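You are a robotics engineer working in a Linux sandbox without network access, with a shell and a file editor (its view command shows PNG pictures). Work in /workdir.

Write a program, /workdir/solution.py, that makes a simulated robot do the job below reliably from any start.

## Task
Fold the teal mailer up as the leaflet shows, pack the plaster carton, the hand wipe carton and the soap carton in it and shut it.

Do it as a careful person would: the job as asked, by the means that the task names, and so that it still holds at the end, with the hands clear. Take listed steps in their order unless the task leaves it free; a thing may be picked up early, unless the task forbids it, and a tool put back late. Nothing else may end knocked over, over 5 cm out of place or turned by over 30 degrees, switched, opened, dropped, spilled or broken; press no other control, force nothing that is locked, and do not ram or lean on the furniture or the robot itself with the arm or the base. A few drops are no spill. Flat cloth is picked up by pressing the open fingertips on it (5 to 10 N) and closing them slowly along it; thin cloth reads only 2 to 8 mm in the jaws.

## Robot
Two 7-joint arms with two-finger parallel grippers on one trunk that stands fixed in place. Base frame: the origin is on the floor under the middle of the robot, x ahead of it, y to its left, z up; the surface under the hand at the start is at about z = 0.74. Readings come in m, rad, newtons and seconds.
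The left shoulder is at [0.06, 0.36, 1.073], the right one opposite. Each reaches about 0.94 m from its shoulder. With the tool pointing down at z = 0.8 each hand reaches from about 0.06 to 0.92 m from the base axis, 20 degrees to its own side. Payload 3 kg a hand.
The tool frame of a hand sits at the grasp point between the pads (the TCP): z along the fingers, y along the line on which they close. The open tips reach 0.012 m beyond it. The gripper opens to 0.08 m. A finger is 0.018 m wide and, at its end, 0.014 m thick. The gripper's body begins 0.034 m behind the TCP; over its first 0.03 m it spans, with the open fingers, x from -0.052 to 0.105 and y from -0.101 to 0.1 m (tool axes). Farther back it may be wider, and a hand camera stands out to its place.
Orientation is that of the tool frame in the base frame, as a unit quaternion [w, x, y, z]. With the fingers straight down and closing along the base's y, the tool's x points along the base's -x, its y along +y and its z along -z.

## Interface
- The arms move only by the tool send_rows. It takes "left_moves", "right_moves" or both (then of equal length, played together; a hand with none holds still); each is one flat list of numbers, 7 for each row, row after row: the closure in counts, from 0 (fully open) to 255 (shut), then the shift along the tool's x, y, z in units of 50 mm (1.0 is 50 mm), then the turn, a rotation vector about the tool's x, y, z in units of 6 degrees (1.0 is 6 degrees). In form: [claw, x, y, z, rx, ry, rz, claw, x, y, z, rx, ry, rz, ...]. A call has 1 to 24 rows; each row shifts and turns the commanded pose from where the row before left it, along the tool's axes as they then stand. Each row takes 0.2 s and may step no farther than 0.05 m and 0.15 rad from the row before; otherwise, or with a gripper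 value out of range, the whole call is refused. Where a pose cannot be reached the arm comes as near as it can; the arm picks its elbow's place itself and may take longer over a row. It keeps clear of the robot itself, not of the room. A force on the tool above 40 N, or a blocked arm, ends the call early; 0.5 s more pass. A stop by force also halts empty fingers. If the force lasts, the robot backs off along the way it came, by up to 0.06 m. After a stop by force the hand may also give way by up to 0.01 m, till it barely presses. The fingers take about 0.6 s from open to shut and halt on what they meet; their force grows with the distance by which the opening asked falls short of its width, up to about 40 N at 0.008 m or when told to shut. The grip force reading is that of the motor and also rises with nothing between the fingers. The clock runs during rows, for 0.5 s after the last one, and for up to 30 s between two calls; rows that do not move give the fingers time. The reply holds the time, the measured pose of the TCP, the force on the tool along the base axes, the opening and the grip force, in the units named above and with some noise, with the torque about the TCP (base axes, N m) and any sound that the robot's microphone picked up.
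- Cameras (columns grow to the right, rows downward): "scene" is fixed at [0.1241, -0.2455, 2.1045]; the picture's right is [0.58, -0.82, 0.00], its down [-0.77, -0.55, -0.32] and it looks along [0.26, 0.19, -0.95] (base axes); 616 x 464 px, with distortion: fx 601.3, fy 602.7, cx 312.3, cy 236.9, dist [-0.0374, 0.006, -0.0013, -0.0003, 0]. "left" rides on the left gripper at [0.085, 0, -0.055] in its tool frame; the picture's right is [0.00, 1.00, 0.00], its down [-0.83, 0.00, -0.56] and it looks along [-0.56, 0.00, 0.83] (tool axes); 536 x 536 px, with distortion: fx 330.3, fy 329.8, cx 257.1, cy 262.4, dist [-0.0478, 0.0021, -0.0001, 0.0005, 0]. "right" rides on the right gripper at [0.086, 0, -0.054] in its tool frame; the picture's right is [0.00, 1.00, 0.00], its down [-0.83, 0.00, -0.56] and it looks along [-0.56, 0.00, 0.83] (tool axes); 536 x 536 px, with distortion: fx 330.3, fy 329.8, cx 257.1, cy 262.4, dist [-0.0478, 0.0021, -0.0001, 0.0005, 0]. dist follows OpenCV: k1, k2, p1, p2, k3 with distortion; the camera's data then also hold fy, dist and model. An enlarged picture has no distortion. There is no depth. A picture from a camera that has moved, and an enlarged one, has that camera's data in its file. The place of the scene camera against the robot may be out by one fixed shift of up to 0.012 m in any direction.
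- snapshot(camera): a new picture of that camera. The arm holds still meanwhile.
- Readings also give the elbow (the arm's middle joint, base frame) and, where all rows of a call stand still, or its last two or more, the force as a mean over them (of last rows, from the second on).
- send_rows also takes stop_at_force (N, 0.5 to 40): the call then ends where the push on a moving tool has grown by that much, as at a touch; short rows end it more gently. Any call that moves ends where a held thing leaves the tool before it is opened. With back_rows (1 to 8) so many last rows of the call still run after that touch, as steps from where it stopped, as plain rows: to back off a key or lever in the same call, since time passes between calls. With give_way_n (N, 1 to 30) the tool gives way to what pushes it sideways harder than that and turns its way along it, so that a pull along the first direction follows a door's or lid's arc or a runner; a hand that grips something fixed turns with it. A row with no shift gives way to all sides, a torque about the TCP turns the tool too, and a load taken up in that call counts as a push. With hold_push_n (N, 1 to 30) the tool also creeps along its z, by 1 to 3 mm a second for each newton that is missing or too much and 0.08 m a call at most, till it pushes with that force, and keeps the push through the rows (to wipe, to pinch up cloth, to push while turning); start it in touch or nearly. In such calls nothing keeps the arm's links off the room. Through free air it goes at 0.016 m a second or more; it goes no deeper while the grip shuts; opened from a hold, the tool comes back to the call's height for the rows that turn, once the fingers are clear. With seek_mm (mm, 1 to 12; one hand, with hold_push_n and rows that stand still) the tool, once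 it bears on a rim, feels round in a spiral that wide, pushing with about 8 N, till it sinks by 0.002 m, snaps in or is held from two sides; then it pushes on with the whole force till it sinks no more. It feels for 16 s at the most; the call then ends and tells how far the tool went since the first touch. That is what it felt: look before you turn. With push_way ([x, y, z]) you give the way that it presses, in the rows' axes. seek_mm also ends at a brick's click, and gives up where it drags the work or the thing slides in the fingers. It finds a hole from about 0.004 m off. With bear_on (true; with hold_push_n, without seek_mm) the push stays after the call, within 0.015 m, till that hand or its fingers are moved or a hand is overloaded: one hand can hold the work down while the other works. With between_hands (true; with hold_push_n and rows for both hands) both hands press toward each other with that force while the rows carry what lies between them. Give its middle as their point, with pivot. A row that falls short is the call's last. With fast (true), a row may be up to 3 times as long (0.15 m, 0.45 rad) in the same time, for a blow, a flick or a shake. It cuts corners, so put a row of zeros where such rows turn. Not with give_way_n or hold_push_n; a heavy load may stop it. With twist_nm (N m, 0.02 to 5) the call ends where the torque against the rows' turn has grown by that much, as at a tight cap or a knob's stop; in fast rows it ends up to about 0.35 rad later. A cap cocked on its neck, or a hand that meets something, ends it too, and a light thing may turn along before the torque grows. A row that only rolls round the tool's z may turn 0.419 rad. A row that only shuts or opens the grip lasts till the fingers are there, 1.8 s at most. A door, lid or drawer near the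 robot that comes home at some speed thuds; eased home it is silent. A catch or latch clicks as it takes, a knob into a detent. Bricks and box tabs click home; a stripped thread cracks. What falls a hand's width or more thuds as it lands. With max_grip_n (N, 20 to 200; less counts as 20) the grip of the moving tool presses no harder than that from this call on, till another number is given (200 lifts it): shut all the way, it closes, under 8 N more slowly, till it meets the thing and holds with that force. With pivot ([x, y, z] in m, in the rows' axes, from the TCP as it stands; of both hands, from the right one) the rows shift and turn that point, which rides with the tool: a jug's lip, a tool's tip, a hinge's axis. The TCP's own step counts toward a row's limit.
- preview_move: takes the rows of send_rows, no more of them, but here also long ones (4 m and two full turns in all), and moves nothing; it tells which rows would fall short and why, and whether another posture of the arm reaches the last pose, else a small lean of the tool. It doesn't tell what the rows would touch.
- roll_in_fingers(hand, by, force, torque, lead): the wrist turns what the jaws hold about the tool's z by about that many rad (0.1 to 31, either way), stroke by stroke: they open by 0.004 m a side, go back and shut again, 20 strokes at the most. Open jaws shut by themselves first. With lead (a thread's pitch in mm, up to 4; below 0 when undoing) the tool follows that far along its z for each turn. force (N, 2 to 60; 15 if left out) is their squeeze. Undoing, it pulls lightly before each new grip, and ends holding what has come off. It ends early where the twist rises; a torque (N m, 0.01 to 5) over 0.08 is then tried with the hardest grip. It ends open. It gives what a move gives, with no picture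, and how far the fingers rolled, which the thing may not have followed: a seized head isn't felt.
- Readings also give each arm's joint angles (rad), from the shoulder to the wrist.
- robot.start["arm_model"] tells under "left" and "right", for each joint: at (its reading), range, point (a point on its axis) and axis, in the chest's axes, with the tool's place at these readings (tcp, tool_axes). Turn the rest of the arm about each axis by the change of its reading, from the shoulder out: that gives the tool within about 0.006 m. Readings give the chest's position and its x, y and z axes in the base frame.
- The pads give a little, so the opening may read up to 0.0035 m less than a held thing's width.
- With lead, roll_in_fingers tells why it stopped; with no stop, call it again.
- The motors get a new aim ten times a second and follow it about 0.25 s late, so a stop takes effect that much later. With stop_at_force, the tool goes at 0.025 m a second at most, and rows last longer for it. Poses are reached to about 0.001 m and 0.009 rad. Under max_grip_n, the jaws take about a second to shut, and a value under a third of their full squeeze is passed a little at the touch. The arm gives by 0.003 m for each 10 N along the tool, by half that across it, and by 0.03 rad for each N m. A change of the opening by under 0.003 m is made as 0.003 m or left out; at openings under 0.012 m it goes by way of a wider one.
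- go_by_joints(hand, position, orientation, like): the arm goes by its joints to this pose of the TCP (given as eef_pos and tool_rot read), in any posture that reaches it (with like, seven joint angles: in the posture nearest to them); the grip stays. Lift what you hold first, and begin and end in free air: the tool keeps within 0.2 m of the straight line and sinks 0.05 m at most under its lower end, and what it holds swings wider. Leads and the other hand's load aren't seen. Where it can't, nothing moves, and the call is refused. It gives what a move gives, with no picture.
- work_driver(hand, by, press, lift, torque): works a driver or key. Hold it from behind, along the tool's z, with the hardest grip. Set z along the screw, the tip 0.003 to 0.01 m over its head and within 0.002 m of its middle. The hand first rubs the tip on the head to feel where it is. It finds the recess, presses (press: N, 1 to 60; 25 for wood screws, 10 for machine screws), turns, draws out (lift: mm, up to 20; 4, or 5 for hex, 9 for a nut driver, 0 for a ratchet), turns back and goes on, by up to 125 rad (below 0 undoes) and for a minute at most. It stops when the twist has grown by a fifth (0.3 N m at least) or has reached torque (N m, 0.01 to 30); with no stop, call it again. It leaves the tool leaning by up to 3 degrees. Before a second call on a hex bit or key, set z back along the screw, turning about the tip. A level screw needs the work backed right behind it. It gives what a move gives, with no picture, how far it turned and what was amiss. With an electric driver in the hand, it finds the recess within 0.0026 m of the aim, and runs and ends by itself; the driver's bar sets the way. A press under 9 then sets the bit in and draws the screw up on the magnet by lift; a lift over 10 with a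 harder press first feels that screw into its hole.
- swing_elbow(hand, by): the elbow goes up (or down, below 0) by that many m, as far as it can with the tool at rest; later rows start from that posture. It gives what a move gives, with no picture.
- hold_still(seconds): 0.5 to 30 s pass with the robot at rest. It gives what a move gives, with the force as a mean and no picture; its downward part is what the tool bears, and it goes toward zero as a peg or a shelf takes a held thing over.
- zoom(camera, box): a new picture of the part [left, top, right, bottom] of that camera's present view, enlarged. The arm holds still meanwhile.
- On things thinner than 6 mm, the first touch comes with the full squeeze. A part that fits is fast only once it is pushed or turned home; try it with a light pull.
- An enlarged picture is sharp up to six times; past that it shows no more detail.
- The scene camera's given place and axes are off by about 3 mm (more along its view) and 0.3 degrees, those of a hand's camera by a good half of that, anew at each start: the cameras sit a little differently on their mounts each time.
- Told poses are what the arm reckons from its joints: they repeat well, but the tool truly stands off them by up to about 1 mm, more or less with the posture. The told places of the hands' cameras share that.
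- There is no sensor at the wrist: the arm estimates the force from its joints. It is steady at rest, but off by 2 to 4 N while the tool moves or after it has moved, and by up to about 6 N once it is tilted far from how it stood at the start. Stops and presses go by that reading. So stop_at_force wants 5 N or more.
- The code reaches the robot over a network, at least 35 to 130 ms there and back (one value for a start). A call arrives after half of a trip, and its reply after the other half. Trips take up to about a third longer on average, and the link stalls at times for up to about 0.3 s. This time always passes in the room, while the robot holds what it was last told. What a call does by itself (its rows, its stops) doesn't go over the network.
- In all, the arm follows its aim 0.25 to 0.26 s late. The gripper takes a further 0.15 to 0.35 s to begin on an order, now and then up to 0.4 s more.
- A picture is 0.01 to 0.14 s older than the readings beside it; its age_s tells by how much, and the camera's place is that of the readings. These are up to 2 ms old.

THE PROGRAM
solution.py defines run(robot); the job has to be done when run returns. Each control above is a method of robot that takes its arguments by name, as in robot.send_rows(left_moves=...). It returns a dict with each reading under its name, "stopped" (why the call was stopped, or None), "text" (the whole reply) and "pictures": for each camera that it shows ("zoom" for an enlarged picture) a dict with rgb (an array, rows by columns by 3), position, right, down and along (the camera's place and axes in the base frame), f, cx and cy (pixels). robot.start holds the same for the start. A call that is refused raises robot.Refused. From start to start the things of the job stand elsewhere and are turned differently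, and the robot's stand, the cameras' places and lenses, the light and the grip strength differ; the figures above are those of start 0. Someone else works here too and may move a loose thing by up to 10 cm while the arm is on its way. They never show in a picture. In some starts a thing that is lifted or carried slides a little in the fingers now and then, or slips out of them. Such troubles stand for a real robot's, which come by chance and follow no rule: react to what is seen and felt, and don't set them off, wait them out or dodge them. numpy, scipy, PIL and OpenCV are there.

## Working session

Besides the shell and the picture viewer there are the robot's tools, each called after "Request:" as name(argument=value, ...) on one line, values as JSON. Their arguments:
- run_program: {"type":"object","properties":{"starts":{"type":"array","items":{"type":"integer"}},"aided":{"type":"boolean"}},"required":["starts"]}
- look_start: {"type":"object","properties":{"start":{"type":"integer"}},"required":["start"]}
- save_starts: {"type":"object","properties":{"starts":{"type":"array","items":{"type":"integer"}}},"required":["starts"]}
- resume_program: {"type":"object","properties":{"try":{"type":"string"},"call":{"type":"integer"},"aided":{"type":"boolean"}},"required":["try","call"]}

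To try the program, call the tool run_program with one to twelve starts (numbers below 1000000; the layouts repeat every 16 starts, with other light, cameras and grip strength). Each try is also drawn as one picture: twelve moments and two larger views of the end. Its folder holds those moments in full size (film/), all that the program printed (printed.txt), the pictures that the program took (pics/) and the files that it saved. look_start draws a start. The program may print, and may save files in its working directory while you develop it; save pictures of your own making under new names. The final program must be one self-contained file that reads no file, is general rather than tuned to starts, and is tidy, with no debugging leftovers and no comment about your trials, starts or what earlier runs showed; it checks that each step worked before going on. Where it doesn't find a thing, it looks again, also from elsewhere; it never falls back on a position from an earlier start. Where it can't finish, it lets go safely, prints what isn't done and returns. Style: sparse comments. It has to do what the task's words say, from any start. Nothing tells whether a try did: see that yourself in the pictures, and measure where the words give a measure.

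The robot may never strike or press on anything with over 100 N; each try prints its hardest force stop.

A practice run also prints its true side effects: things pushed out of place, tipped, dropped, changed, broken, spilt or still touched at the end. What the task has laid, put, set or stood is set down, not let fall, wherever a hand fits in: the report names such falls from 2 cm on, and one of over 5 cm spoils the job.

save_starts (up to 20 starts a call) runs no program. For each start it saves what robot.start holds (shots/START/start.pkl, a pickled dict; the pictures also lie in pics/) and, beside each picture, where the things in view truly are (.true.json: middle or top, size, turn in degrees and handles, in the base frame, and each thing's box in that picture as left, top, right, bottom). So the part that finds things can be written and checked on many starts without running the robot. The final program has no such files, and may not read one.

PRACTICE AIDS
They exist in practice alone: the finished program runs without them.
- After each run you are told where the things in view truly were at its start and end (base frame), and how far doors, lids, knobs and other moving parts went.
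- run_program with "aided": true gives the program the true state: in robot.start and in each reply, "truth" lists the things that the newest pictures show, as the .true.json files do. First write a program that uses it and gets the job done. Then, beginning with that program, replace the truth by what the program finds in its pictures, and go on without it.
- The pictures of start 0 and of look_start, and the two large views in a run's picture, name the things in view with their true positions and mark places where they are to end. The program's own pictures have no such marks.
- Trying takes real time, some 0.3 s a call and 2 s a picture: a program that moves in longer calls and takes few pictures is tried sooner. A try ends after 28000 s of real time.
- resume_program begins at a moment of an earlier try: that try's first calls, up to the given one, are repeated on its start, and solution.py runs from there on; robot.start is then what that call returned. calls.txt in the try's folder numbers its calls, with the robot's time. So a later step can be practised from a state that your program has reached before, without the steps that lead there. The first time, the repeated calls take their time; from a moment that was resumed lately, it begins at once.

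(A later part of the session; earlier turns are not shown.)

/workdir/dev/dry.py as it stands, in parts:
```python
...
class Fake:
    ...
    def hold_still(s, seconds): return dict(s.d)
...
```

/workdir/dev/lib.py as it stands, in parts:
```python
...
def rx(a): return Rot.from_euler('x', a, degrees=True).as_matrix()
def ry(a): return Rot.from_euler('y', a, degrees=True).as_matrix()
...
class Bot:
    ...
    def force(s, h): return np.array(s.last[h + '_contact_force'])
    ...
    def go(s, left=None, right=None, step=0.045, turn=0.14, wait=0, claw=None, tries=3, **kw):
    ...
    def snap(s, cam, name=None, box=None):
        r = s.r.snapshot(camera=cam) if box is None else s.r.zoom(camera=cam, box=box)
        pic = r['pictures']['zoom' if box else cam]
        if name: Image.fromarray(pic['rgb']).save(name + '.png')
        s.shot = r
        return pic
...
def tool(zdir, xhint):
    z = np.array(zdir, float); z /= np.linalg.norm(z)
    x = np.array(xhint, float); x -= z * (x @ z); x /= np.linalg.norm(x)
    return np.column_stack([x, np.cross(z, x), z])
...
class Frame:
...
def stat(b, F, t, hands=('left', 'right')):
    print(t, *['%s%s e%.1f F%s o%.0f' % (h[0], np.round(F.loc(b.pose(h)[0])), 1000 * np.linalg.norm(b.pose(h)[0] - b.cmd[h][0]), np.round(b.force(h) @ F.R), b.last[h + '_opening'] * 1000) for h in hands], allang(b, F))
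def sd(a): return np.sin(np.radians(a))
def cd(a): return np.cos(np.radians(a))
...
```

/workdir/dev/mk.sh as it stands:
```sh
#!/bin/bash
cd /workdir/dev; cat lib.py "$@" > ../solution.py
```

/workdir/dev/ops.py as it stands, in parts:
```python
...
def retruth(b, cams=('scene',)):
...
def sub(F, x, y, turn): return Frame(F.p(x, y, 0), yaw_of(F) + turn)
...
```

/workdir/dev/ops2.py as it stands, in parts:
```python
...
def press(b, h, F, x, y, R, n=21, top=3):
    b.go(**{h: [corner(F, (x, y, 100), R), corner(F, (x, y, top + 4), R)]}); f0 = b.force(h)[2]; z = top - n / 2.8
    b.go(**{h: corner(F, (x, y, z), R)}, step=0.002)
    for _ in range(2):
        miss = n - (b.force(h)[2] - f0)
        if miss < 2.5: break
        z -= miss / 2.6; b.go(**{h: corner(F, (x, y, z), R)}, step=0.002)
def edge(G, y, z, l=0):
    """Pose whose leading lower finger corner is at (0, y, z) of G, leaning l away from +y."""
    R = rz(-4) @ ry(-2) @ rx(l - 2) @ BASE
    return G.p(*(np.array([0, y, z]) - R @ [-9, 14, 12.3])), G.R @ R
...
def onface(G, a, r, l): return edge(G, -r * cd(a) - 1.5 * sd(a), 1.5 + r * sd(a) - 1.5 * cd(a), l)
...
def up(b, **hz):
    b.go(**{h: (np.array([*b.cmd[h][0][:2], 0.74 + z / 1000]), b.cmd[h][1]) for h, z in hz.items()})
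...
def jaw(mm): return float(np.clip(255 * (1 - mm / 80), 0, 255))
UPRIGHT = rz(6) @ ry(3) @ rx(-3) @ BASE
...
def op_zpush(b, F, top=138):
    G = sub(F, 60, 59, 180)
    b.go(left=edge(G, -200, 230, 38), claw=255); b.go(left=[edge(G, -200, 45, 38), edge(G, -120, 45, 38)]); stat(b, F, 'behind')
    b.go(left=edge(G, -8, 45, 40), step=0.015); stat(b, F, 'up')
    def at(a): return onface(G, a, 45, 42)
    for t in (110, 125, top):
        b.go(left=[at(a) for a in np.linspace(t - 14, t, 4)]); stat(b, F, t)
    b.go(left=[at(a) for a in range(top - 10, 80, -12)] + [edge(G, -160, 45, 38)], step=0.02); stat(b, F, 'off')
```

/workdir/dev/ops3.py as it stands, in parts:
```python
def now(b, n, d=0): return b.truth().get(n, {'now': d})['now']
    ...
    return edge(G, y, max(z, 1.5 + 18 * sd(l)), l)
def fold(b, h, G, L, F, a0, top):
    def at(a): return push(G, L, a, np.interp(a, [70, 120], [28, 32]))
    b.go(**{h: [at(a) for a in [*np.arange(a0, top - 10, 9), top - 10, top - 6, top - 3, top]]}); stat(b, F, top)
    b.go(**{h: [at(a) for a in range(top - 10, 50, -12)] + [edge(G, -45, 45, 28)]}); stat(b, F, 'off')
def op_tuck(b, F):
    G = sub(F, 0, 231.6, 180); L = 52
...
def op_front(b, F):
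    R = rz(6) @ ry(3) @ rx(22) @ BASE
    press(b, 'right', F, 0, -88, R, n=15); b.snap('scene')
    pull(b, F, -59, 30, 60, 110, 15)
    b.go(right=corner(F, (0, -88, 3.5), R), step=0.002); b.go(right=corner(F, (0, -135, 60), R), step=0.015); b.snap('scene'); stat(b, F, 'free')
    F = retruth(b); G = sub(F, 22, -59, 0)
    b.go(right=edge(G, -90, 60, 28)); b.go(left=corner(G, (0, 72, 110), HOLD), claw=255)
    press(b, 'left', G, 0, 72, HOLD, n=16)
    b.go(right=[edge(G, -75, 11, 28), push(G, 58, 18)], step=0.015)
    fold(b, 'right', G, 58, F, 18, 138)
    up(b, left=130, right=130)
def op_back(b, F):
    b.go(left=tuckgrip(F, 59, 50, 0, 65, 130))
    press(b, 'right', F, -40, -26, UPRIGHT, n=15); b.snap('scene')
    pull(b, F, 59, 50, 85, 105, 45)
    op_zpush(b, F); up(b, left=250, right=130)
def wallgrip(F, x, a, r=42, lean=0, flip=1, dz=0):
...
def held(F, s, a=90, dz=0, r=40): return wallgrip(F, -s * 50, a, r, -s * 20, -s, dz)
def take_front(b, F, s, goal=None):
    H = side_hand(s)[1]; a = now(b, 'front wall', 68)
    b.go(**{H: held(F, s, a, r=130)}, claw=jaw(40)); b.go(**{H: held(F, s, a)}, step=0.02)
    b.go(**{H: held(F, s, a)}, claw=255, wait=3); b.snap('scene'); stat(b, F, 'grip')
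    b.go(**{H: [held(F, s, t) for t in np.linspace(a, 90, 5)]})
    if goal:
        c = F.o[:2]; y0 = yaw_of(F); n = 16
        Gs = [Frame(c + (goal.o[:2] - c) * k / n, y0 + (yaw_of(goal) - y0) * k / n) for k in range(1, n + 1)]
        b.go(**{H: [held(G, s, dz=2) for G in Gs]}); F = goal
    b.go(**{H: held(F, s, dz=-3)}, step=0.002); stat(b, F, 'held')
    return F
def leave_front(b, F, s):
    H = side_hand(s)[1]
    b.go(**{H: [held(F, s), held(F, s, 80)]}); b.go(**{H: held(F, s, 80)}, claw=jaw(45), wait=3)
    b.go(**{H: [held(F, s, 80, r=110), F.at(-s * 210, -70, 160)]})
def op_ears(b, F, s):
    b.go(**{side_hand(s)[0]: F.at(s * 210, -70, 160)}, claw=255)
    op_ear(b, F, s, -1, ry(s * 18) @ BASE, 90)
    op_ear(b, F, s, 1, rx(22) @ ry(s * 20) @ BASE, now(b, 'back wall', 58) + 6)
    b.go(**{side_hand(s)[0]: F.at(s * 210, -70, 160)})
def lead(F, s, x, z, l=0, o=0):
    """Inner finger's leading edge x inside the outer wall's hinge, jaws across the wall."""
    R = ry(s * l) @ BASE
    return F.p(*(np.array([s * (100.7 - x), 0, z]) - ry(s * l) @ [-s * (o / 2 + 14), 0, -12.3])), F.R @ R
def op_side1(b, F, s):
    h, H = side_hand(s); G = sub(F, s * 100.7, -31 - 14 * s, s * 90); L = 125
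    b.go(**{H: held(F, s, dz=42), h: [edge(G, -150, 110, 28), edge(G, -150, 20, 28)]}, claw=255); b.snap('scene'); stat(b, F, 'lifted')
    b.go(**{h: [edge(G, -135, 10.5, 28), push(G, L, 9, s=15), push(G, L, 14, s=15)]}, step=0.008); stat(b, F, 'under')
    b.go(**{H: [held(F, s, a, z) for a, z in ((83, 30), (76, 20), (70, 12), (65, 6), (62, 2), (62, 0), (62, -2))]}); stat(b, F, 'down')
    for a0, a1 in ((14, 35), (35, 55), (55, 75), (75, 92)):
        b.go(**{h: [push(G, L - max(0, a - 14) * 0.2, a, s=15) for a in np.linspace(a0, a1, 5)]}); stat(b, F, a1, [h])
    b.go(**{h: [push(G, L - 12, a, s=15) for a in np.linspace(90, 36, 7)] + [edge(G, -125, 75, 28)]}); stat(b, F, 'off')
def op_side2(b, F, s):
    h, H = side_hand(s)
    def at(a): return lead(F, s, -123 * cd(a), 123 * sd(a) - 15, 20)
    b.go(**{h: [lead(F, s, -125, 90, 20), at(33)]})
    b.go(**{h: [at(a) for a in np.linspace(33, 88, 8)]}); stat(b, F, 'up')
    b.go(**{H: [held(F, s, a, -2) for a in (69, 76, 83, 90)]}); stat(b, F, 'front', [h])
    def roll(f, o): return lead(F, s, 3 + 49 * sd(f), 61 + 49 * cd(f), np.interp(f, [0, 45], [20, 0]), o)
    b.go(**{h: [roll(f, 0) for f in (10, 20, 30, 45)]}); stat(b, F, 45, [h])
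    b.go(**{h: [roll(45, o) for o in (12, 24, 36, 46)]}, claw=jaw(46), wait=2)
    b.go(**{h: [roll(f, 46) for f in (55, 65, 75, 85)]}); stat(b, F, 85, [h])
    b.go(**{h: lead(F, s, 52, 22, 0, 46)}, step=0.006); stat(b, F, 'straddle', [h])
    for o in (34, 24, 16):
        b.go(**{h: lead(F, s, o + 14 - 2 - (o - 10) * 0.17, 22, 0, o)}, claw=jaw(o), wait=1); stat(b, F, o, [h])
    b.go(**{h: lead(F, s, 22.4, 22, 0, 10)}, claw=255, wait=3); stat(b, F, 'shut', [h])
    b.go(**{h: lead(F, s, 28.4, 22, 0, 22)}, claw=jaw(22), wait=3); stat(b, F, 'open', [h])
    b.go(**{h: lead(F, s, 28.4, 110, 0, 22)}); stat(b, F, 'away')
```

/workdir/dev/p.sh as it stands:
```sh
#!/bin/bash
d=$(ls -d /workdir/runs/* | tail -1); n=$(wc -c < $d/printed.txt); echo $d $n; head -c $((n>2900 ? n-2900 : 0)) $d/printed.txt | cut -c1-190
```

Request:
resume_program(try="046_start13", call=91, aided=true)

```text
start 13: the program ran to its end; ended at 291 s after 22 calls; force stops 0; side effects: refill box front is still touched; picture: runs/051_start13/film.png
truly, at the start (base frame, m): teal mailer middle [0.502, -0.188, 0.741], turned -4.0 degrees; plaster carton middle [0.44, -0.409, 0.748], turned 51.0 degrees; teal mailer inside top [0.502, -0.184, 0.743], turned -4.0 degrees; hand wipe carton middle [0.551, -0.38, 0.748], turned -34.0 degrees; soap carton middle [0.475, 0.255, 0.748], turned -96.0 degrees; teal mailer front wall middle [0.496, -0.276, 0.741], turned to 0.0 degrees (shut 90.0, open 0.0); teal mailer tuck flap middle [0.519, 0.068, 0.741], turned to -0.0 degrees (shut 90.0, open 0.0); teal mailer left front ear middle [0.373, -0.267, 0.741], turned to -0.0 degrees (shut 90.0, open 0.0); teal mailer lid middle [0.513, -0.014, 0.741], turned to -0.0 degrees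 (shut 90.0, open 0.0); teal mailer left lid wing middle [0.403, -0.006, 0.741], turned to 0.0 degrees (shut 90.0, open 0.0); teal mailer right front ear middle [0.619, -0.283, 0.741], turned to -0.0 degrees (shut 90.0, open 0.0); teal mailer back wall middle [0.508, -0.1, 0.741], turned to -0.0 degrees (shut 90.0, open 0.0); teal mailer right lid wing middle [0.624, -0.02, 0.741], turned to 0.0 degrees (shut 90.0, open 0.0); teal mailer left back ear middle [0.384, -0.094, 0.741], turned to 0.0 degrees (shut 90.0, open 0.0); teal mailer left outer wall middle [0.372, -0.18, 0.741], turned to -0.0 degrees (shut 90.0, open 0.0); teal mailer left wall top middle [0.34, -0.178, 0.741], turned to -0.0 degrees (shut 90.0, open 0.0)
truly, at the end (base frame, m): teal mailer middle [0.561, -0.06, 0.742], turned -90.0 degrees; plaster carton middle [0.44, -0.409, 0.748], turned 51.0 degrees; teal mailer inside top [0.565, -0.06, 0.743], turned -90.0 degrees; hand wipe carton middle [0.551, -0.38, 0.748], turned -34.0 degrees; soap carton middle [0.42, 0.33, 0.748], turned -180.0 degrees; teal mailer front wall middle [0.502, -0.06, 0.77], turned to 89.9 degrees (shut 90.0, open 0.0); teal mailer right front ear middle [0.527, -0.162, 0.769], turned to 78.1 degrees (shut 90.0, open 0.0); teal mailer left front ear middle [0.502, 0.064, 0.769], turned to -0.3 degrees (shut 90.0, open 0.0); teal mailer right outer wall middle [0.561, -0.19, 0.742], turned to 0.0 degrees (shut 90.0, open 0.0); teal mailer right wall top middle [0.56, -0.222, 0.742], turned to -0.0 degrees (shut 90.0, open 0.0); teal mailer right inner wall middle [0.56, -0.254, 0.742], turned to -0.0 degrees (shut 90.0, open 0.0); teal mailer left outer wall middle [0.561, 0.07, 0.742], turned to 0.1 degrees (shut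 90.0, open 0.0); teal mailer back wall middle [0.64, -0.06, 0.762], turned to 45.5 degrees (shut 90.0, open 0.0); teal mailer right back ear middle [0.639, -0.183, 0.761], turned to 0.0 degrees (shut 90.0, open 0.0); teal mailer left back ear middle [0.64, 0.064, 0.761], turned to 0.0 degrees (shut 90.0, open 0.0); teal mailer lid middle [0.706, -0.06, 0.818], turned to -7.6 degrees (shut 90.0, open 0.0)
truly, parts that move: teal mailer front wall turns from 90 (shut) to 0 (open) degrees: 0 at the start, 0 to 90.2 on the way, 89.9 at the end; teal mailer tuck flap turns from 90 (shut) to 0 (open) degrees: -0 at the start, -0 to -0 on the way, -0 at the end; teal mailer left front ear turns from 90 (shut) to 0 (open) degrees: -0 at the start, -0.4 to -0 on the way, -0.3 at the end; teal mailer lid turns from 90 (shut) to 0 (open) degrees: -0 at the start, -7.6 to -0 on the way, -7.6 at the end; teal mailer left lid wing turns from 90 (shut) to 0 (open) degrees: 0 at the start, 0 to 0.1 on the way, 0.1 at the end; teal mailer right front ear turns from 90 (shut) to 0 (open) degrees: -0 at the start, -0.4 to 132.5 on the way, 78.1 at the end; teal mailer back wall turns from 90 (shut) to 0 (open) degrees: -0 at the start, -0 to 45.7 on the way, 45.5 at the end; teal mailer right lid wing turns from 90 (shut) to 0 (open) degrees: 0 at the start, 0 to 0.1 on the way, 0.1 at the end
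fwd0 88.4; rest 43.3; fwd3 88.9; rest 49.6; fwd10 88.8; rest 51.3; fwd30 88.9; rest 51.4; fwd0 132.5; rest 67.2; fwd10 131.8; rest 78.0; fwd30 131.5; rest 78.1; later 78.1;
```

```bash
cd /workdir
python3 - <<'E'
s=open('/workdir/dev/ops3.py').read()
s=s.replace("def fold(b, h, G, L, F, a0, top):","def fold(b, h, G, L, F, a0, top, dwell=0):").replace("""top - 3, top]]}); stat(b, F, top)
""","""top - 3, top]]}); stat(b, F, top)
    if dwell: b.last = b.r.hold_still(seconds=dwell); stat(b, F, 'dwell')
""")
s=s.replace("""    F = retruth(b); G = sub(F, 22, -59, 0)
""","""def op_front2(b, F):
    G = sub(F, 22, -59, 0)
""").replace("fold(b, 'right', G, 58, F, 18, 138)","fold(b, 'right', G, 58, F, 18, 148, 6)")
s=s.replace("op_zpush(b, F); up(b, left=250, right=130)","zpush(b, F); up(b, left=250, right=130)")
s=s.replace("def op_back(b, F):",'''def zpush(b, F, top=150):
    G = sub(F, -36, 59, 180)
    b.go(left=edge(G, -200, 230, 38), claw=255); b.go(left=[edge(G, -200, 45, 38), edge(G, -120, 45, 38)])
    b.go(left=edge(G, -12, 50, 40), step=0.015); stat(b, F, 'up')
    def at(a): return onface(G, a, 52, 42)
    for t in (110, 125, 138, top):
        b.go(left=[at(a) for a in np.linspace(t - 12, t, 4)]); stat(b, F, t)
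    b.last = b.r.hold_still(seconds=6); stat(b, F, 'dwell')
    b.go(left=[at(a) for a in range(top - 10, 80, -12)] + [edge(G, -160, 45, 38)], step=0.02); stat(b, F, 'off')
def op_back(b, F):''').replace("press(b, 'right', F, -40, -26, UPRIGHT, n=15)","press(b, 'right', F, -38, -26, UPRIGHT, n=16)")
open('/workdir/dev/ops3.py','w').write(s)
E
cat > dev/e20.py <<'E'
def run(robot):
    b = Bot(robot); op_front2(b, retruth(b))
    op_back(b, retruth(b)); F = retruth(b)
    goal = Frame((0.56, -0.06), -90)
    b.go(right=goal.at(330, -100, 200))
    F = take_front(b, F, 1, goal); b.snap('scene')
E
dev/mk.sh ops.py ops2.py ops3.py e20.py
```

```text
(no output)
```

Request:
resume_program(try="045_start13", call=46, aided=true)

```text
start 13: the program ran to its end; ended at 166 s after 47 calls; force stops 1, the hardest at 40 N; side effects: refill box flap is still touched; picture: runs/052_start13/film.png
truly, at the start (base frame, m): teal mailer middle [0.502, -0.188, 0.741], turned -4.0 degrees; plaster carton middle [0.44, -0.409, 0.748], turned 51.0 degrees; teal mailer inside top [0.502, -0.184, 0.743], turned -4.0 degrees; hand wipe carton middle [0.551, -0.38, 0.748], turned -34.0 degrees; soap carton middle [0.475, 0.255, 0.748], turned -96.0 degrees; teal mailer front wall middle [0.496, -0.276, 0.741], turned to 0.0 degrees (shut 90.0, open 0.0); teal mailer tuck flap middle [0.519, 0.068, 0.741], turned to -0.0 degrees (shut 90.0, open 0.0); teal mailer left front ear middle [0.373, -0.267, 0.741], turned to -0.0 degrees (shut 90.0, open 0.0); teal mailer lid middle [0.513, -0.014, 0.741], turned to -0.0 degrees (shut 90.0, open 0.0); teal mailer left lid wing middle [0.403, -0.006, 0.741], turned to 0.0 degrees (shut 90.0, open 0.0); teal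 mailer right front ear middle [0.619, -0.283, 0.741], turned to -0.0 degrees (shut 90.0, open 0.0); teal mailer back wall middle [0.508, -0.1, 0.741], turned to -0.0 degrees (shut 90.0, open 0.0); teal mailer right lid wing middle [0.624, -0.02, 0.741], turned to 0.0 degrees (shut 90.0, open 0.0); teal mailer left back ear middle [0.384, -0.094, 0.741], turned to 0.0 degrees (shut 90.0, open 0.0); teal mailer left outer wall middle [0.372, -0.18, 0.741], turned to -0.0 degrees (shut 90.0, open 0.0); teal mailer left wall top middle [0.34, -0.178, 0.741], turned to -0.0 degrees (shut 90.0, open 0.0)
truly, at the end (base frame, m): teal mailer middle [0.564, -0.241, 0.787], turned 16.0 degrees; plaster carton middle [0.44, -0.409, 0.748], turned 51.0 degrees; teal mailer inside top [0.563, -0.237, 0.785], turned 16.0 degrees; hand wipe carton middle [0.551, -0.38, 0.748], turned -34.0 degrees; soap carton middle [0.42, 0.33, 0.748], turned -180.0 degrees; teal mailer tuck flap middle [0.499, -0.021, 0.753], turned to 34.8 degrees (shut 90.0, open 0.0); teal mailer lid middle [0.521, -0.097, 0.75], turned to -26.8 degrees (shut 90.0, open 0.0); teal mailer left front ear middle [0.451, -0.295, 0.855], turned to -5.2 degrees (shut 90.0, open 0.0); teal mailer right lid wing middle [0.627, -0.065, 0.75], turned to 0.1 degrees (shut 90.0, open 0.0); teal mailer left lid wing middle [0.415, -0.128, 0.75], turned to 0.1 degrees (shut 90.0, open 0.0); teal mailer back wall middle [0.545, -0.178, 0.751], turned to 68.1 degrees (shut 90.0, open 0.0); teal mailer left outer wall middle [0.439, -0.277, 0.788], turned to 0.2 degrees (shut 90.0, open 0.0); teal mailer front wall middle [0.569, -0.258, 0.854], turned to 83.2 degrees (shut 90.0, open 0.0); teal mailer left wall top middle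 [0.408, -0.287, 0.788], turned to -0.1 degrees (shut 90.0, open 0.0); teal mailer left inner wall middle [0.377, -0.296, 0.788], turned to -0.0 degrees (shut 90.0, open 0.0); teal mailer right back ear middle [0.664, -0.144, 0.75], turned to -1.0 degrees (shut 90.0, open 0.0)
truly, parts that move: teal mailer front wall turns from 90 (shut) to 0 (open) degrees: 0 at the start, 0 to 142.5 on the way, 83.2 at the end; teal mailer tuck flap turns from 90 (shut) to 0 (open) degrees: -0 at the start, -0 to 118.7 on the way, 34.8 at the end; teal mailer left front ear turns from 90 (shut) to 0 (open) degrees: -0 at the start, -17.4 to 0.1 on the way, -5.2 at the end; teal mailer lid turns from 90 (shut) to 0 (open) degrees: -0 at the start, -54.5 to 7.2 on the way, -26.8 at the end; teal mailer left lid wing turns from 90 (shut) to 0 (open) degrees: 0 at the start, 0 to 0.1 on the way, 0.1 at the end; teal mailer right front ear turns from 90 (shut) to 0 (open) degrees: -0 at the start, -17.4 to 0.1 on the way, -5.2 at the end; teal mailer back wall turns from 90 (shut) to 0 (open) degrees: -0 at the start, -0.4 to 136.8 on the way, 68.1 at the end; teal mailer right lid wing turns from 90 (shut) to 0 (open) degrees: 0 at the start, 0 to 0.1 on the way, 0.1 at the end
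148 l[10. 11. 18.] e5.9 F[-3.  2. 17.] o0 r[ 35. -37.  38.] e4.4 F[ 1. -6.  8.] o0 F=142 lfe=-13 rfe=-13 M[ 0. -0.  1.] 0 t0
dwell l[10. 11. 18.] e6.0 F[-2.  2. 16.] o0 r[ 35. -36.  37.] e3.5 F[ 2. -5.  6.] o0 F=142 lfe=-17 rfe=-17 M[0. 1. 1.] 0 t0
off l[10. 11. 18.] e6.0 F[-3.  3. 17.] o0 r[  34. -118.   53.] e0.6 F[-0. -1. -2.] o0 F=83 lfe=-5 rfe=-5 M[ 0. -0.  1.] 0 t0
grip l[ 49. 247.  34.] e0.8 F[1. 3. 2.] o2 r[-50. -35.  15.] e6.7 F[-4. -4. 15.] o0 F=83 T=65 lfe=-5 M[1. 1. 1.] -0 t0
85 l[ 50.  66. 208.] e1.2 F[-2.  1. -2.] o2 r[-50. -34.  15.] e6.9 F[-3. -1. 14.] o0 F=83 B=80 Lid=7 T=18 lfe=-5 M[1. 2. 2.] -0 t0
back l[ 50. 183. 160.] e1.2 F[-2. -1.  2.] o2 r[-49. -34.  15.] e6.9 F[-2. -0. 14.] o0 F=83 B=44 Lid=2 T=40 lfe=-5 rfe=-5 M[2. 2. 1.] -0 t0
let go l[ 50. 188. 233.] e0.3 F[-1. -1.  0.] o50 r[-49. -34.  15.] e7.0 F[-2.  0. 13.] o0 F=83 B=33 Lid=1 T=44 lfe=-5 rfe=-5 M[2. 2. 1.] -0 t0
STOPPED t=123 row 7 (right hand): the force on the tool passed its limit at 40 N (t
up l[-49.  88.  53.] e1.6 F[0. 3. 1.] o0 r[-49. -34.  15.] e6.9 F[-2.  0. 20.] o0 F=83 B=81 Lid=5 T=47 lfe=-5 lo=1 M[4. 1. 1.] -0 t0
110 l[-47.  64.  54.] e5.5 F[-3. 12.  1.] o0 r[-49. -35.  15.] e6.9 F[-3. -1. 20.] o0 F=83 B=103 Lid=-16 T=38 lfe=-5 lo=1 M[ 4. -0.  1.] -0 t0
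125 l[-48.  51.  49.] e5.0 F[-0. 11.  3.] o0 r[-49. -35.  15.] e6.9 F[-2. -1. 20.] o0 F=83 B=119 Lid=-32 T=22 lfe=-5 lo=1 M[ 4. -0.  1.] -0 t0
138 l[-47.  42.  44.] e5.9 F[-3. 13. 12.] o0 r[-49. -35.  15.] e6.9 F[-2. -2. 20.] o0 F=83 B=130 Lid=-44 T=13 lfe=-5 M[ 4. -0.  1.] -0 t0
150 l[-47.  38.  40.] e10.8 F[-7. 19. 25.] o0 r[-48. -36.  15.] e6.9 F[-2. -4. 20.] o0 F=83 B=136 Lid=-53 T=23 lfe=-5 lbe=-2 M[ 5. -1.  1.] -0 t0
dwell l[-47.  37.  40.] e9.9 F[-5. 18. 24.] o0 r[-48. -36.  15.] e7.0 F[-1. -5. 19.] o0 F=83 B=137 Lid=-54 T=24 lfe=-5 lbe=-4 M[ 5. -1.  1.] -0 t0
off l[-48. 235.  50.] e0.9 F[ 1. -1.  1.] o0 r[-48. -36.  15.] e7.1 F[-1. -5. 21.] o0 F=83 B=75 Lid=-25 T=33 lfe=-5 rfe=-5 lbe=-1 M[ 5. -1.  1.] -0 t0
grip l[-49. -63.  40.] e1.7 F[-2.  1.  2.] o0 r[  36. -285.  200.] e0.6 F[-1.  0. -2.] o0 F=83 B=68 Lid=-27 T=41 lfe=-5 lbe=-1 M[  93. -114.   47.] 36 t50
held l[-51. -59.  38.] e1.2 F[0. 1. 3.] o0 r[ 330. -100.  200.] e0.5 F[-0. -1. -2.] o0 F=83 B=68 Lid=-27 T=35 lfe=-5 rbe=-1 M[181.   4.  47.] 106 t50
```

```bash
cd /workdir; python3 - <<'E'
s=open('/workdir/dev/ops3.py').read()
s=s.replace("def take_front(","""def hop(b, h, pose, z=275, **kw):
    p, R = b.cmd[h]; q, Q = pose; top = 0.74 + z / 1000
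    b.go(**{h: [(np.array([*p[:2], max(top, p[2])]), R), (np.array([*q[:2], max(top, q[2])]), Q), pose]}, **kw)
def take_front(""")
s=s.replace("    b.go(**{H: held(F, s, a, r=130)}, claw=jaw(40)); b.go(","    hop(b, H, held(F, s, a, r=110), claw=jaw(40)); b.go(")
s=s.replace("def zpush(b, F, top=150)","def zpush(b, F, top=143)").replace("b.go(left=[edge(G, -200, 45, 38), edge(G, -120, 45, 38)])\n    b.go(left=edge(G, -12, 50, 40), step=0.015)","b.go(left=[edge(G, -200, 45, 38), edge(G, -150, 45, 38)])\n    b.go(left=edge(G, -12, 50, 40), step=0.008)")
s=s.replace("for t in (110, 125, 138, top):","for t in (110, 125, top):")
open('/workdir/dev/ops3.py','w').write(s)
E
cat > dev/e20.py <<'E'
def run(robot):
    b = Bot(robot); F = retruth(b)
    goal = Frame((0.56, -0.06), -90)
    b.go(right=goal.at(330, -100, 200))
    F = take_front(b, F, 1, goal); op_ears(b, retruth(b), 1); b.snap('scene')
    op_side1(b, F, 1); b.snap('scene'); op_side2(b, F, 1); b.snap('scene')
E
dev/mk.sh ops.py ops2.py ops3.py e20.py; grep snapshot runs/052_start13/calls.txt | tail -4| tr '\n' ';'
```

```text
63 104.2 s snapshot;84 150.3 s snapshot;89 159.3 s snapshot;93 165.9 s snapshot;
```

Request:
resume_program(try="052_start13", call=84, aided=true)

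```text
start 13: the program crashed; ended at 231 s after 49 calls; force stops 7, the hardest at 51 N; side effects: refill box front is still touched; refill box right roll is still touched; refill box right inner is still touched; picture: runs/053_start13/film.png
truly, at the start (base frame, m): teal mailer middle [0.502, -0.188, 0.741], turned -4.0 degrees; plaster carton middle [0.44, -0.409, 0.748], turned 51.0 degrees; teal mailer inside top [0.502, -0.184, 0.743], turned -4.0 degrees; hand wipe carton middle [0.551, -0.38, 0.748], turned -34.0 degrees; soap carton middle [0.475, 0.255, 0.748], turned -96.0 degrees; teal mailer front wall middle [0.496, -0.276, 0.741], turned to 0.0 degrees (shut 90.0, open 0.0); teal mailer tuck flap middle [0.519, 0.068, 0.741], turned to -0.0 degrees (shut 90.0, open 0.0); teal mailer left front ear middle [0.373, -0.267, 0.741], turned to -0.0 degrees (shut 90.0, open 0.0); teal mailer lid middle [0.513, -0.014, 0.741], turned to -0.0 degrees (shut 90.0, open 0.0); teal mailer left lid wing middle [0.403, -0.006, 0.741], turned to 0.0 degrees (shut 90.0, open 0.0); teal mailer right front ear middle [0.619, -0.283, 0.741], turned to -0.0 degrees (shut 90.0, open 0.0); teal mailer back wall middle [0.508, -0.1, 0.741], turned to -0.0 degrees (shut 90.0, open 0.0); teal mailer right lid wing middle [0.624, -0.02, 0.741], turned to 0.0 degrees (shut 90.0, open 0.0); teal mailer left back ear middle [0.384, -0.094, 0.741], turned to 0.0 degrees (shut 90.0, open 0.0); teal mailer left outer wall middle [0.372, -0.18, 0.741], turned to -0.0 degrees (shut 90.0, open 0.0); teal mailer left wall top middle [0.34, -0.178, 0.741], turned to -0.0 degrees (shut 90.0, open 0.0)
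truly, at the end (base frame, m): teal mailer middle [0.562, -0.063, 0.742], turned -90.0 degrees; teal mailer inside top [0.566, -0.063, 0.743], turned -90.0 degrees; hand wipe carton middle [0.551, -0.38, 0.748], turned -34.0 degrees; soap carton middle [0.42, 0.33, 0.748], turned -180.0 degrees; teal mailer right wall top middle [0.562, -0.161, 0.802], turned to 37.7 degrees (shut 90.0, open 0.0); teal mailer right inner wall middle [0.562, -0.131, 0.798], turned to 65.1 degrees (shut 90.0, open 0.0); teal mailer right outer wall middle [0.562, -0.163, 0.771], turned to 90.4 degrees (shut 90.0, open 0.0); teal mailer front wall middle [0.503, -0.063, 0.77], turned to 89.2 degrees (shut 90.0, open 0.0); teal mailer right back ear middle [0.608, -0.158, 0.777], turned to 95.6 degrees (shut 90.0, open 0.0); teal mailer right front ear middle [0.529, -0.16, 0.77], turned to 90.0 degrees (shut 90.0, open 0.0); teal mailer left front ear middle [0.501, 0.061, 0.769], turned to -5.1 degrees (shut 90.0, open 0.0); teal mailer back wall middle [0.633, -0.063, 0.768], turned to 67.6 degrees (shut 90.0, open 0.0); teal mailer right lid wing middle [0.688, -0.174, 0.833], turned to 0.7 degrees (shut 90.0, open 0.0); teal mailer left back ear middle [0.633, 0.061, 0.767], turned to -0.9 degrees (shut 90.0, open 0.0); teal mailer lid middle [0.688, -0.063, 0.832], turned to -27.8 degrees (shut 90.0, open 0.0); teal mailer left lid wing middle [0.689, 0.048, 0.833], turned to 0.1 degrees (shut 90.0, open 0.0)
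truly, parts that move: teal mailer front wall turns from 90 (shut) to 0 (open) degrees: 0 at the start, 0 to 142.5 on the way, 89.2 at the end; teal mailer tuck flap turns from 90 (shut) to 0 (open) degrees: -0 at the start, -0 to 65 on the way, 33 at the end; teal mailer left front ear turns from 90 (shut) to 0 (open) degrees: -0 at the start, -17.4 to 0.1 on the way, -5.1 at the end; teal mailer lid turns from 90 (shut) to 0 (open) degrees: -0 at the start, -54.5 to 7.2 on the way, -27.8 at the end; teal mailer left lid wing turns from 90 (shut) to 0 (open) degrees: 0 at the start, 0 to 0.1 on the way, 0.1 at the end; teal mailer right front ear turns from 90 (shut) to 0 (open) degrees: -0 at the start, -17.4 to 139.8 on the way, 90 at the end; teal mailer back wall turns from 90 (shut) to 0 (open) degrees: -0 at the start, -0.4 to 136.8 on the way, 67.6 at the end; teal mailer right lid wing turns from 90 (shut) to 0 (open) degrees: 0 at the start, -2.2 to 0.8 on the way, 0.7 at the end
9.  43.] e4.9 F[-2.  0. 11.] o3 r[144.  53. 119.] e2.1 F[ 2.  0. -3.] o0 F=90 B=70 lfe=-5 rfe=70 rbe=70 lo=1 rt=1 ri=1 rw=1 M[-1.  0.  2.] 0 t0
lifted l[-50. -59.  84.] e0.6 F[-1. -2. -0.] o3 r[266. -32.  28.] e1.0 F[ 0. -1. -3.] o0 F=70 B=68 Lid=-28 lfe=-5 rfe=70 lbe=-1 rbe=69 lo=1 rt=1 ri=1 M[ 2. -4. 22.] 0 t20
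under l[-50. -59.  84.] e0.6 F[-0. -1.  1.] o3 r[231. -33.  26.] e1.7 F[ 2. -0. -4.] o0 F=70 B=68 lfe=-5 rfe=70 lbe=-1 rbe=69 lo=1 ro=2 rt=1 ri=1 M[ 2. -5. 22.] -1 t20
down l[-50. -78.  39.] e4.1 F[-3. -1.  9.] o3 r[231. -33.  26.] e1.9 F[ 2. -2. -2.] o0 F=62 B=68 lfe=-5 rfe=70 lbe=-1 rbe=69 lo=1 ro=9 rt=5 ri=4 M[2. 1. 2.] 0 t0
35 r[209. -33.  66.] e2.2 F[ 4. -0. -2.] o0 F=62 B=68 lfe=-5 rfe=70 lbe=-1 rbe=69 lo=1 ro=22 rt=15 ri=14 M[2. 2. 2.] 0 t0
55 r[178. -33.  92.] e1.9 F[ 3. -0. -2.] o0 F=61 B=68 lfe=-5 rfe=70 lbe=-1 rbe=69 lo=1 ro=46 rt=10 ri=9 M[2. 2. 2.] 0 t0
75 r[142. -33. 104.] e1.6 F[ 2. -0. -1.] o0 F=62 B=67 lfe=-5 rfe=78 lbe=-1 rbe=80 lo=1 ro=70 rt=9 ri=7 rw=1 M[2. 2. 2.] 0 t0
92 r[114. -33. 105.] e1.5 F[ 2. -1. -2.] o0 F=61 B=67 lfe=-5 rfe=88 lbe=-1 rbe=89 lo=1 ro=88 rt=7 ri=6 rw=1 M[2. 2. 2.] 0 t0
off l[-50. -77.  39.] e4.0 F[-3. -1.  9.] o3 r[241. -33.  84.] e1.9 F[ 1.  0. -2.] o0 F=62 B=67 lfe=-5 rfe=70 lbe=-1 rbe=70 lo=1 ro=41 rt=2 ri=1 M[2. 2. 2.] 0 t0
up l[-50. -77.  39.] e4.0 F[-1. -2. 10.] o3 r[123.  -0. 116.] e1.3 F[ 2.  0. -2.] o0 F=62 B=66 lfe=-5 rfe=87 lbe=-1 rbe=88 lo=1 ro=86 rt=5 ri=4 rw=1 M[2. 2. 2.] -1 t0
front r[123.  -1. 116.] e1.5 F[ 2.  0. -2.] o0 F=90 B=66 lfe=-5 rfe=89 lbe=-1 rbe=88 lo=1 ro=86 rt=5 ri=4 rw=1 M[3. 1. 1.] -1 t0
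45 r[ 78.   0. 109.] e1.7 F[4. 0. 0.] o0 F=90 B=66 Lid=-28 lfe=-5 rfe=90 rbe=96 lo=1 ro=90 rt=36 ri=13 rw=1 M[2. 1. 2.] 0 t0
85 r[86. -0. 80.] e2.1 F[ 1. -0.  1.] o46 F=90 B=66 lfe=-5 rfe=89 lbe=-1 rbe=87 lo=1 ro=82 rt=48 ri=48 rw=1 M[ 2. -0.  1.] -1 t0
STOPPED t=215 row 5 (right hand): the force on the tool passed its limit at 51 N (t
STOPPED t=220 row 3 (right hand): the force on the tool passed its limit at 50 N (t
STOPPED t=224 row 3 (right hand): the force on the tool passed its limit at 47 N (t
STOPPED t=228 row 3 (right hand): the force on the tool passed its limit at 50 N (t
straddle r[84.  3. 77.] e0.0 F[-1. -0.  4.] o46 F=89 B=67 lfe=-5 rfe=89 lbe=-1 rbe=88 lo=1 ro=83 rt=45 ri=53 rw=1 M[3. 3. 2.] 0 t0
STOPPED t=229 row 2 (right hand): the force on the tool passed its limit at 40 N (t
STOPPED t=231 row 7 (right hand): the force on the tool passed its limit at 40 N (t
too many stops
```

```bash
cd /workdir; dev/p.sh | cut -c1-150
```

```text
/workdir/runs/053_start13 3844
grip l[-51. -64.  43.] e2.5 F[-1. -0.  2.] o3 r[  36. -285.  202.] e1.7 F[-1.  0. -2.] o0 F=83 B=74 Lid=-25 lfe=-5 rfe=-5 lbe=-1 M[ 1. -0.  2.] -0 t0
held l[-49. -59.  44.] e5.3 F[-2. -1. 11.] o3 r[ 330. -100.  202.] e1.8 F[ 0. -1. -2.] o0 F=90 B=71 Lid=-25 lfe=-5 rfe=-5 lbe=-1 M[ 3. -0.  2.] 0 t0
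behind l[-51. -59.  44.] e5.2 F[-1. -1. 10.] o3 r[133. -81.  48.] e0.9 F[ 1. -0. -1.] o0 F=90 B=71 lfe=-5 rfe=-5 lbe=-1 rbe=-1 M[0. 0. 2.] 0 t0
90 l[-50. -58.  43.] e5.4 F[-0. -0. 10.] o3 r[118. -23.  48.] e1.3 F[ 1. -1. -2.] o0 F=90 B=71 lfe=-5 rfe=88 lbe=-1 rbe=-1 M[-1.  2.  2.] 1 t0
138 l[-50. -59.  43.] e5.2 F[-2. -1. 10.] o3 r[ 87. -22.  48.] e1.3 F[ 1.  0. -2.] o0 F=90 B=71 lfe=-5 rfe=140 lbe=-1 rbe=-1 M[0. 1. 1.] 0 t0
off l[-51. -59.  43.] e5.2 F[-2. -1. 10.] o3 r[140. -46. 118.] e1.4 F[ 0. -1. -2.] o0 F=90 B=71 lfe=-5 rfe=70 lbe=-1 rbe=-1 M[0. 1. 2.] 0 t0
behind l[-51. -59.  43.] e5.1 F[-2. -1. 11.] o3 r[135.  92.  40.] e4.1 F[6.
```

```bash
cd /workdir
cat >> dev/ops3.py <<'E'
def tuckpose(F, x, y, z, d, lean, r=34):
    """Pinch on the tuck whose hinge is at y, z and which points d above the table."""
    R = rx(d - 90) @ ry(lean) @ tool((0, 0, -1), (np.sign(x), 0, 0))
    return F.p(x, y + r * cd(d), z + r * sd(d)), F.R @ R
def take_tuck(b, F, H, x, lean):
    B, Ld, T = now(b, 'back wall', 67), now(b, 'lid', -27), now(b, 'tuck flap', 33); print(B, Ld, T)
    def at(B, e, d, dz=0, r=34): return tuckpose(F, x, 59 + 58 * cd(B) + 114.6 * cd(e), 1.5 + 58 * sd(B) + 114.6 * sd(e) + dz, d, lean, r)
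    hop(b, H, at(B, B + Ld, B + Ld + T, r=100), claw=jaw(60)); b.go(**{H: at(B, B + Ld, B + Ld + T)}, step=0.02)
    b.go(**{H: at(B, B + Ld, B + Ld + T)}, claw=255, wait=3); stat(b, F, 'tuck')
    A = np.linspace([B, B + Ld, B + Ld + T, 0], [92, 77, 103, 4], 9)
    b.go(**{H: [at(*a) for a in A]}); f0 = b.force(H)[2]; dz = 4
    for _ in range(6):
        miss = 8 - (b.force(H)[2] - f0)
        if miss < 1.5: break
        dz -= miss / 2.6; b.go(**{H: at(92, 77, 103, dz)}, step=0.002)
    stat(b, F, 'pressed')
E
python3 - <<'E'
s=open('/workdir/dev/ops3.py').read()
s=s.replace("""    b.go(**{H: [held(F, s, a, -2) for a in (69, 76, 83, 90)]}); stat(b, F, 'front', [h])
""","")
s=s.replace("""    b.go(**{h: lead(F, s, 52, 22, 0, 46)}, step=0.006); stat(b, F, 'straddle', [h])
""","""    for z in (56, 44, 22):
        b.go(**{h: lead(F, s, 52, z, 0, 46)}, step=0.004, tries=0); stat(b, F, z, [h])
        if b.last['stopped'] or b.force(h)[2] > 25: return
""")
s=s.replace("b.go(**{H: [held(F, s), held(F, s, 80)]}); b.go(**{H: held(F, s, 80)}, claw=jaw(45), wait=3)\n    b.go(**{H: [held(F, s, 80, r=110), F.at(-s * 210, -70, 160)]})","b.go(**{H: [held(F, s, a, -1) for a in (70, 78, 86, 93)]}, wait=5); b.go(**{H: held(F, s, 84)}); b.go(**{H: held(F, s, 84)}, claw=jaw(45), wait=3)\n    b.go(**{H: held(F, s, 84, r=110)})")
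open('/workdir/dev/ops3.py','w').write(s)
E
cat > dev/e21.py <<'E'
def run(robot):
    b = Bot(robot); F = Frame((0.56, -0.06), -90); b.cmd['left'] = held(F, 1, 62, -1); b.claw['left'] = 255
    leave_front(b, F, 1); F = retruth(b)
    take_tuck(b, F, 'left', -45, -25); b.snap('scene')
    op_side2(b, F, 1); b.snap('scene'); stat(b, F, 'end')
E
dev/mk.sh ops.py ops2.py ops3.py e21.py; grep snapshot runs/053_start13/calls.txt | tail -4| tr '\n' ';'
```

```text
94 166.7 s snapshot;105 185.8 s snapshot;107 190.0 s snapshot;115 202.7 s snapshot;
```

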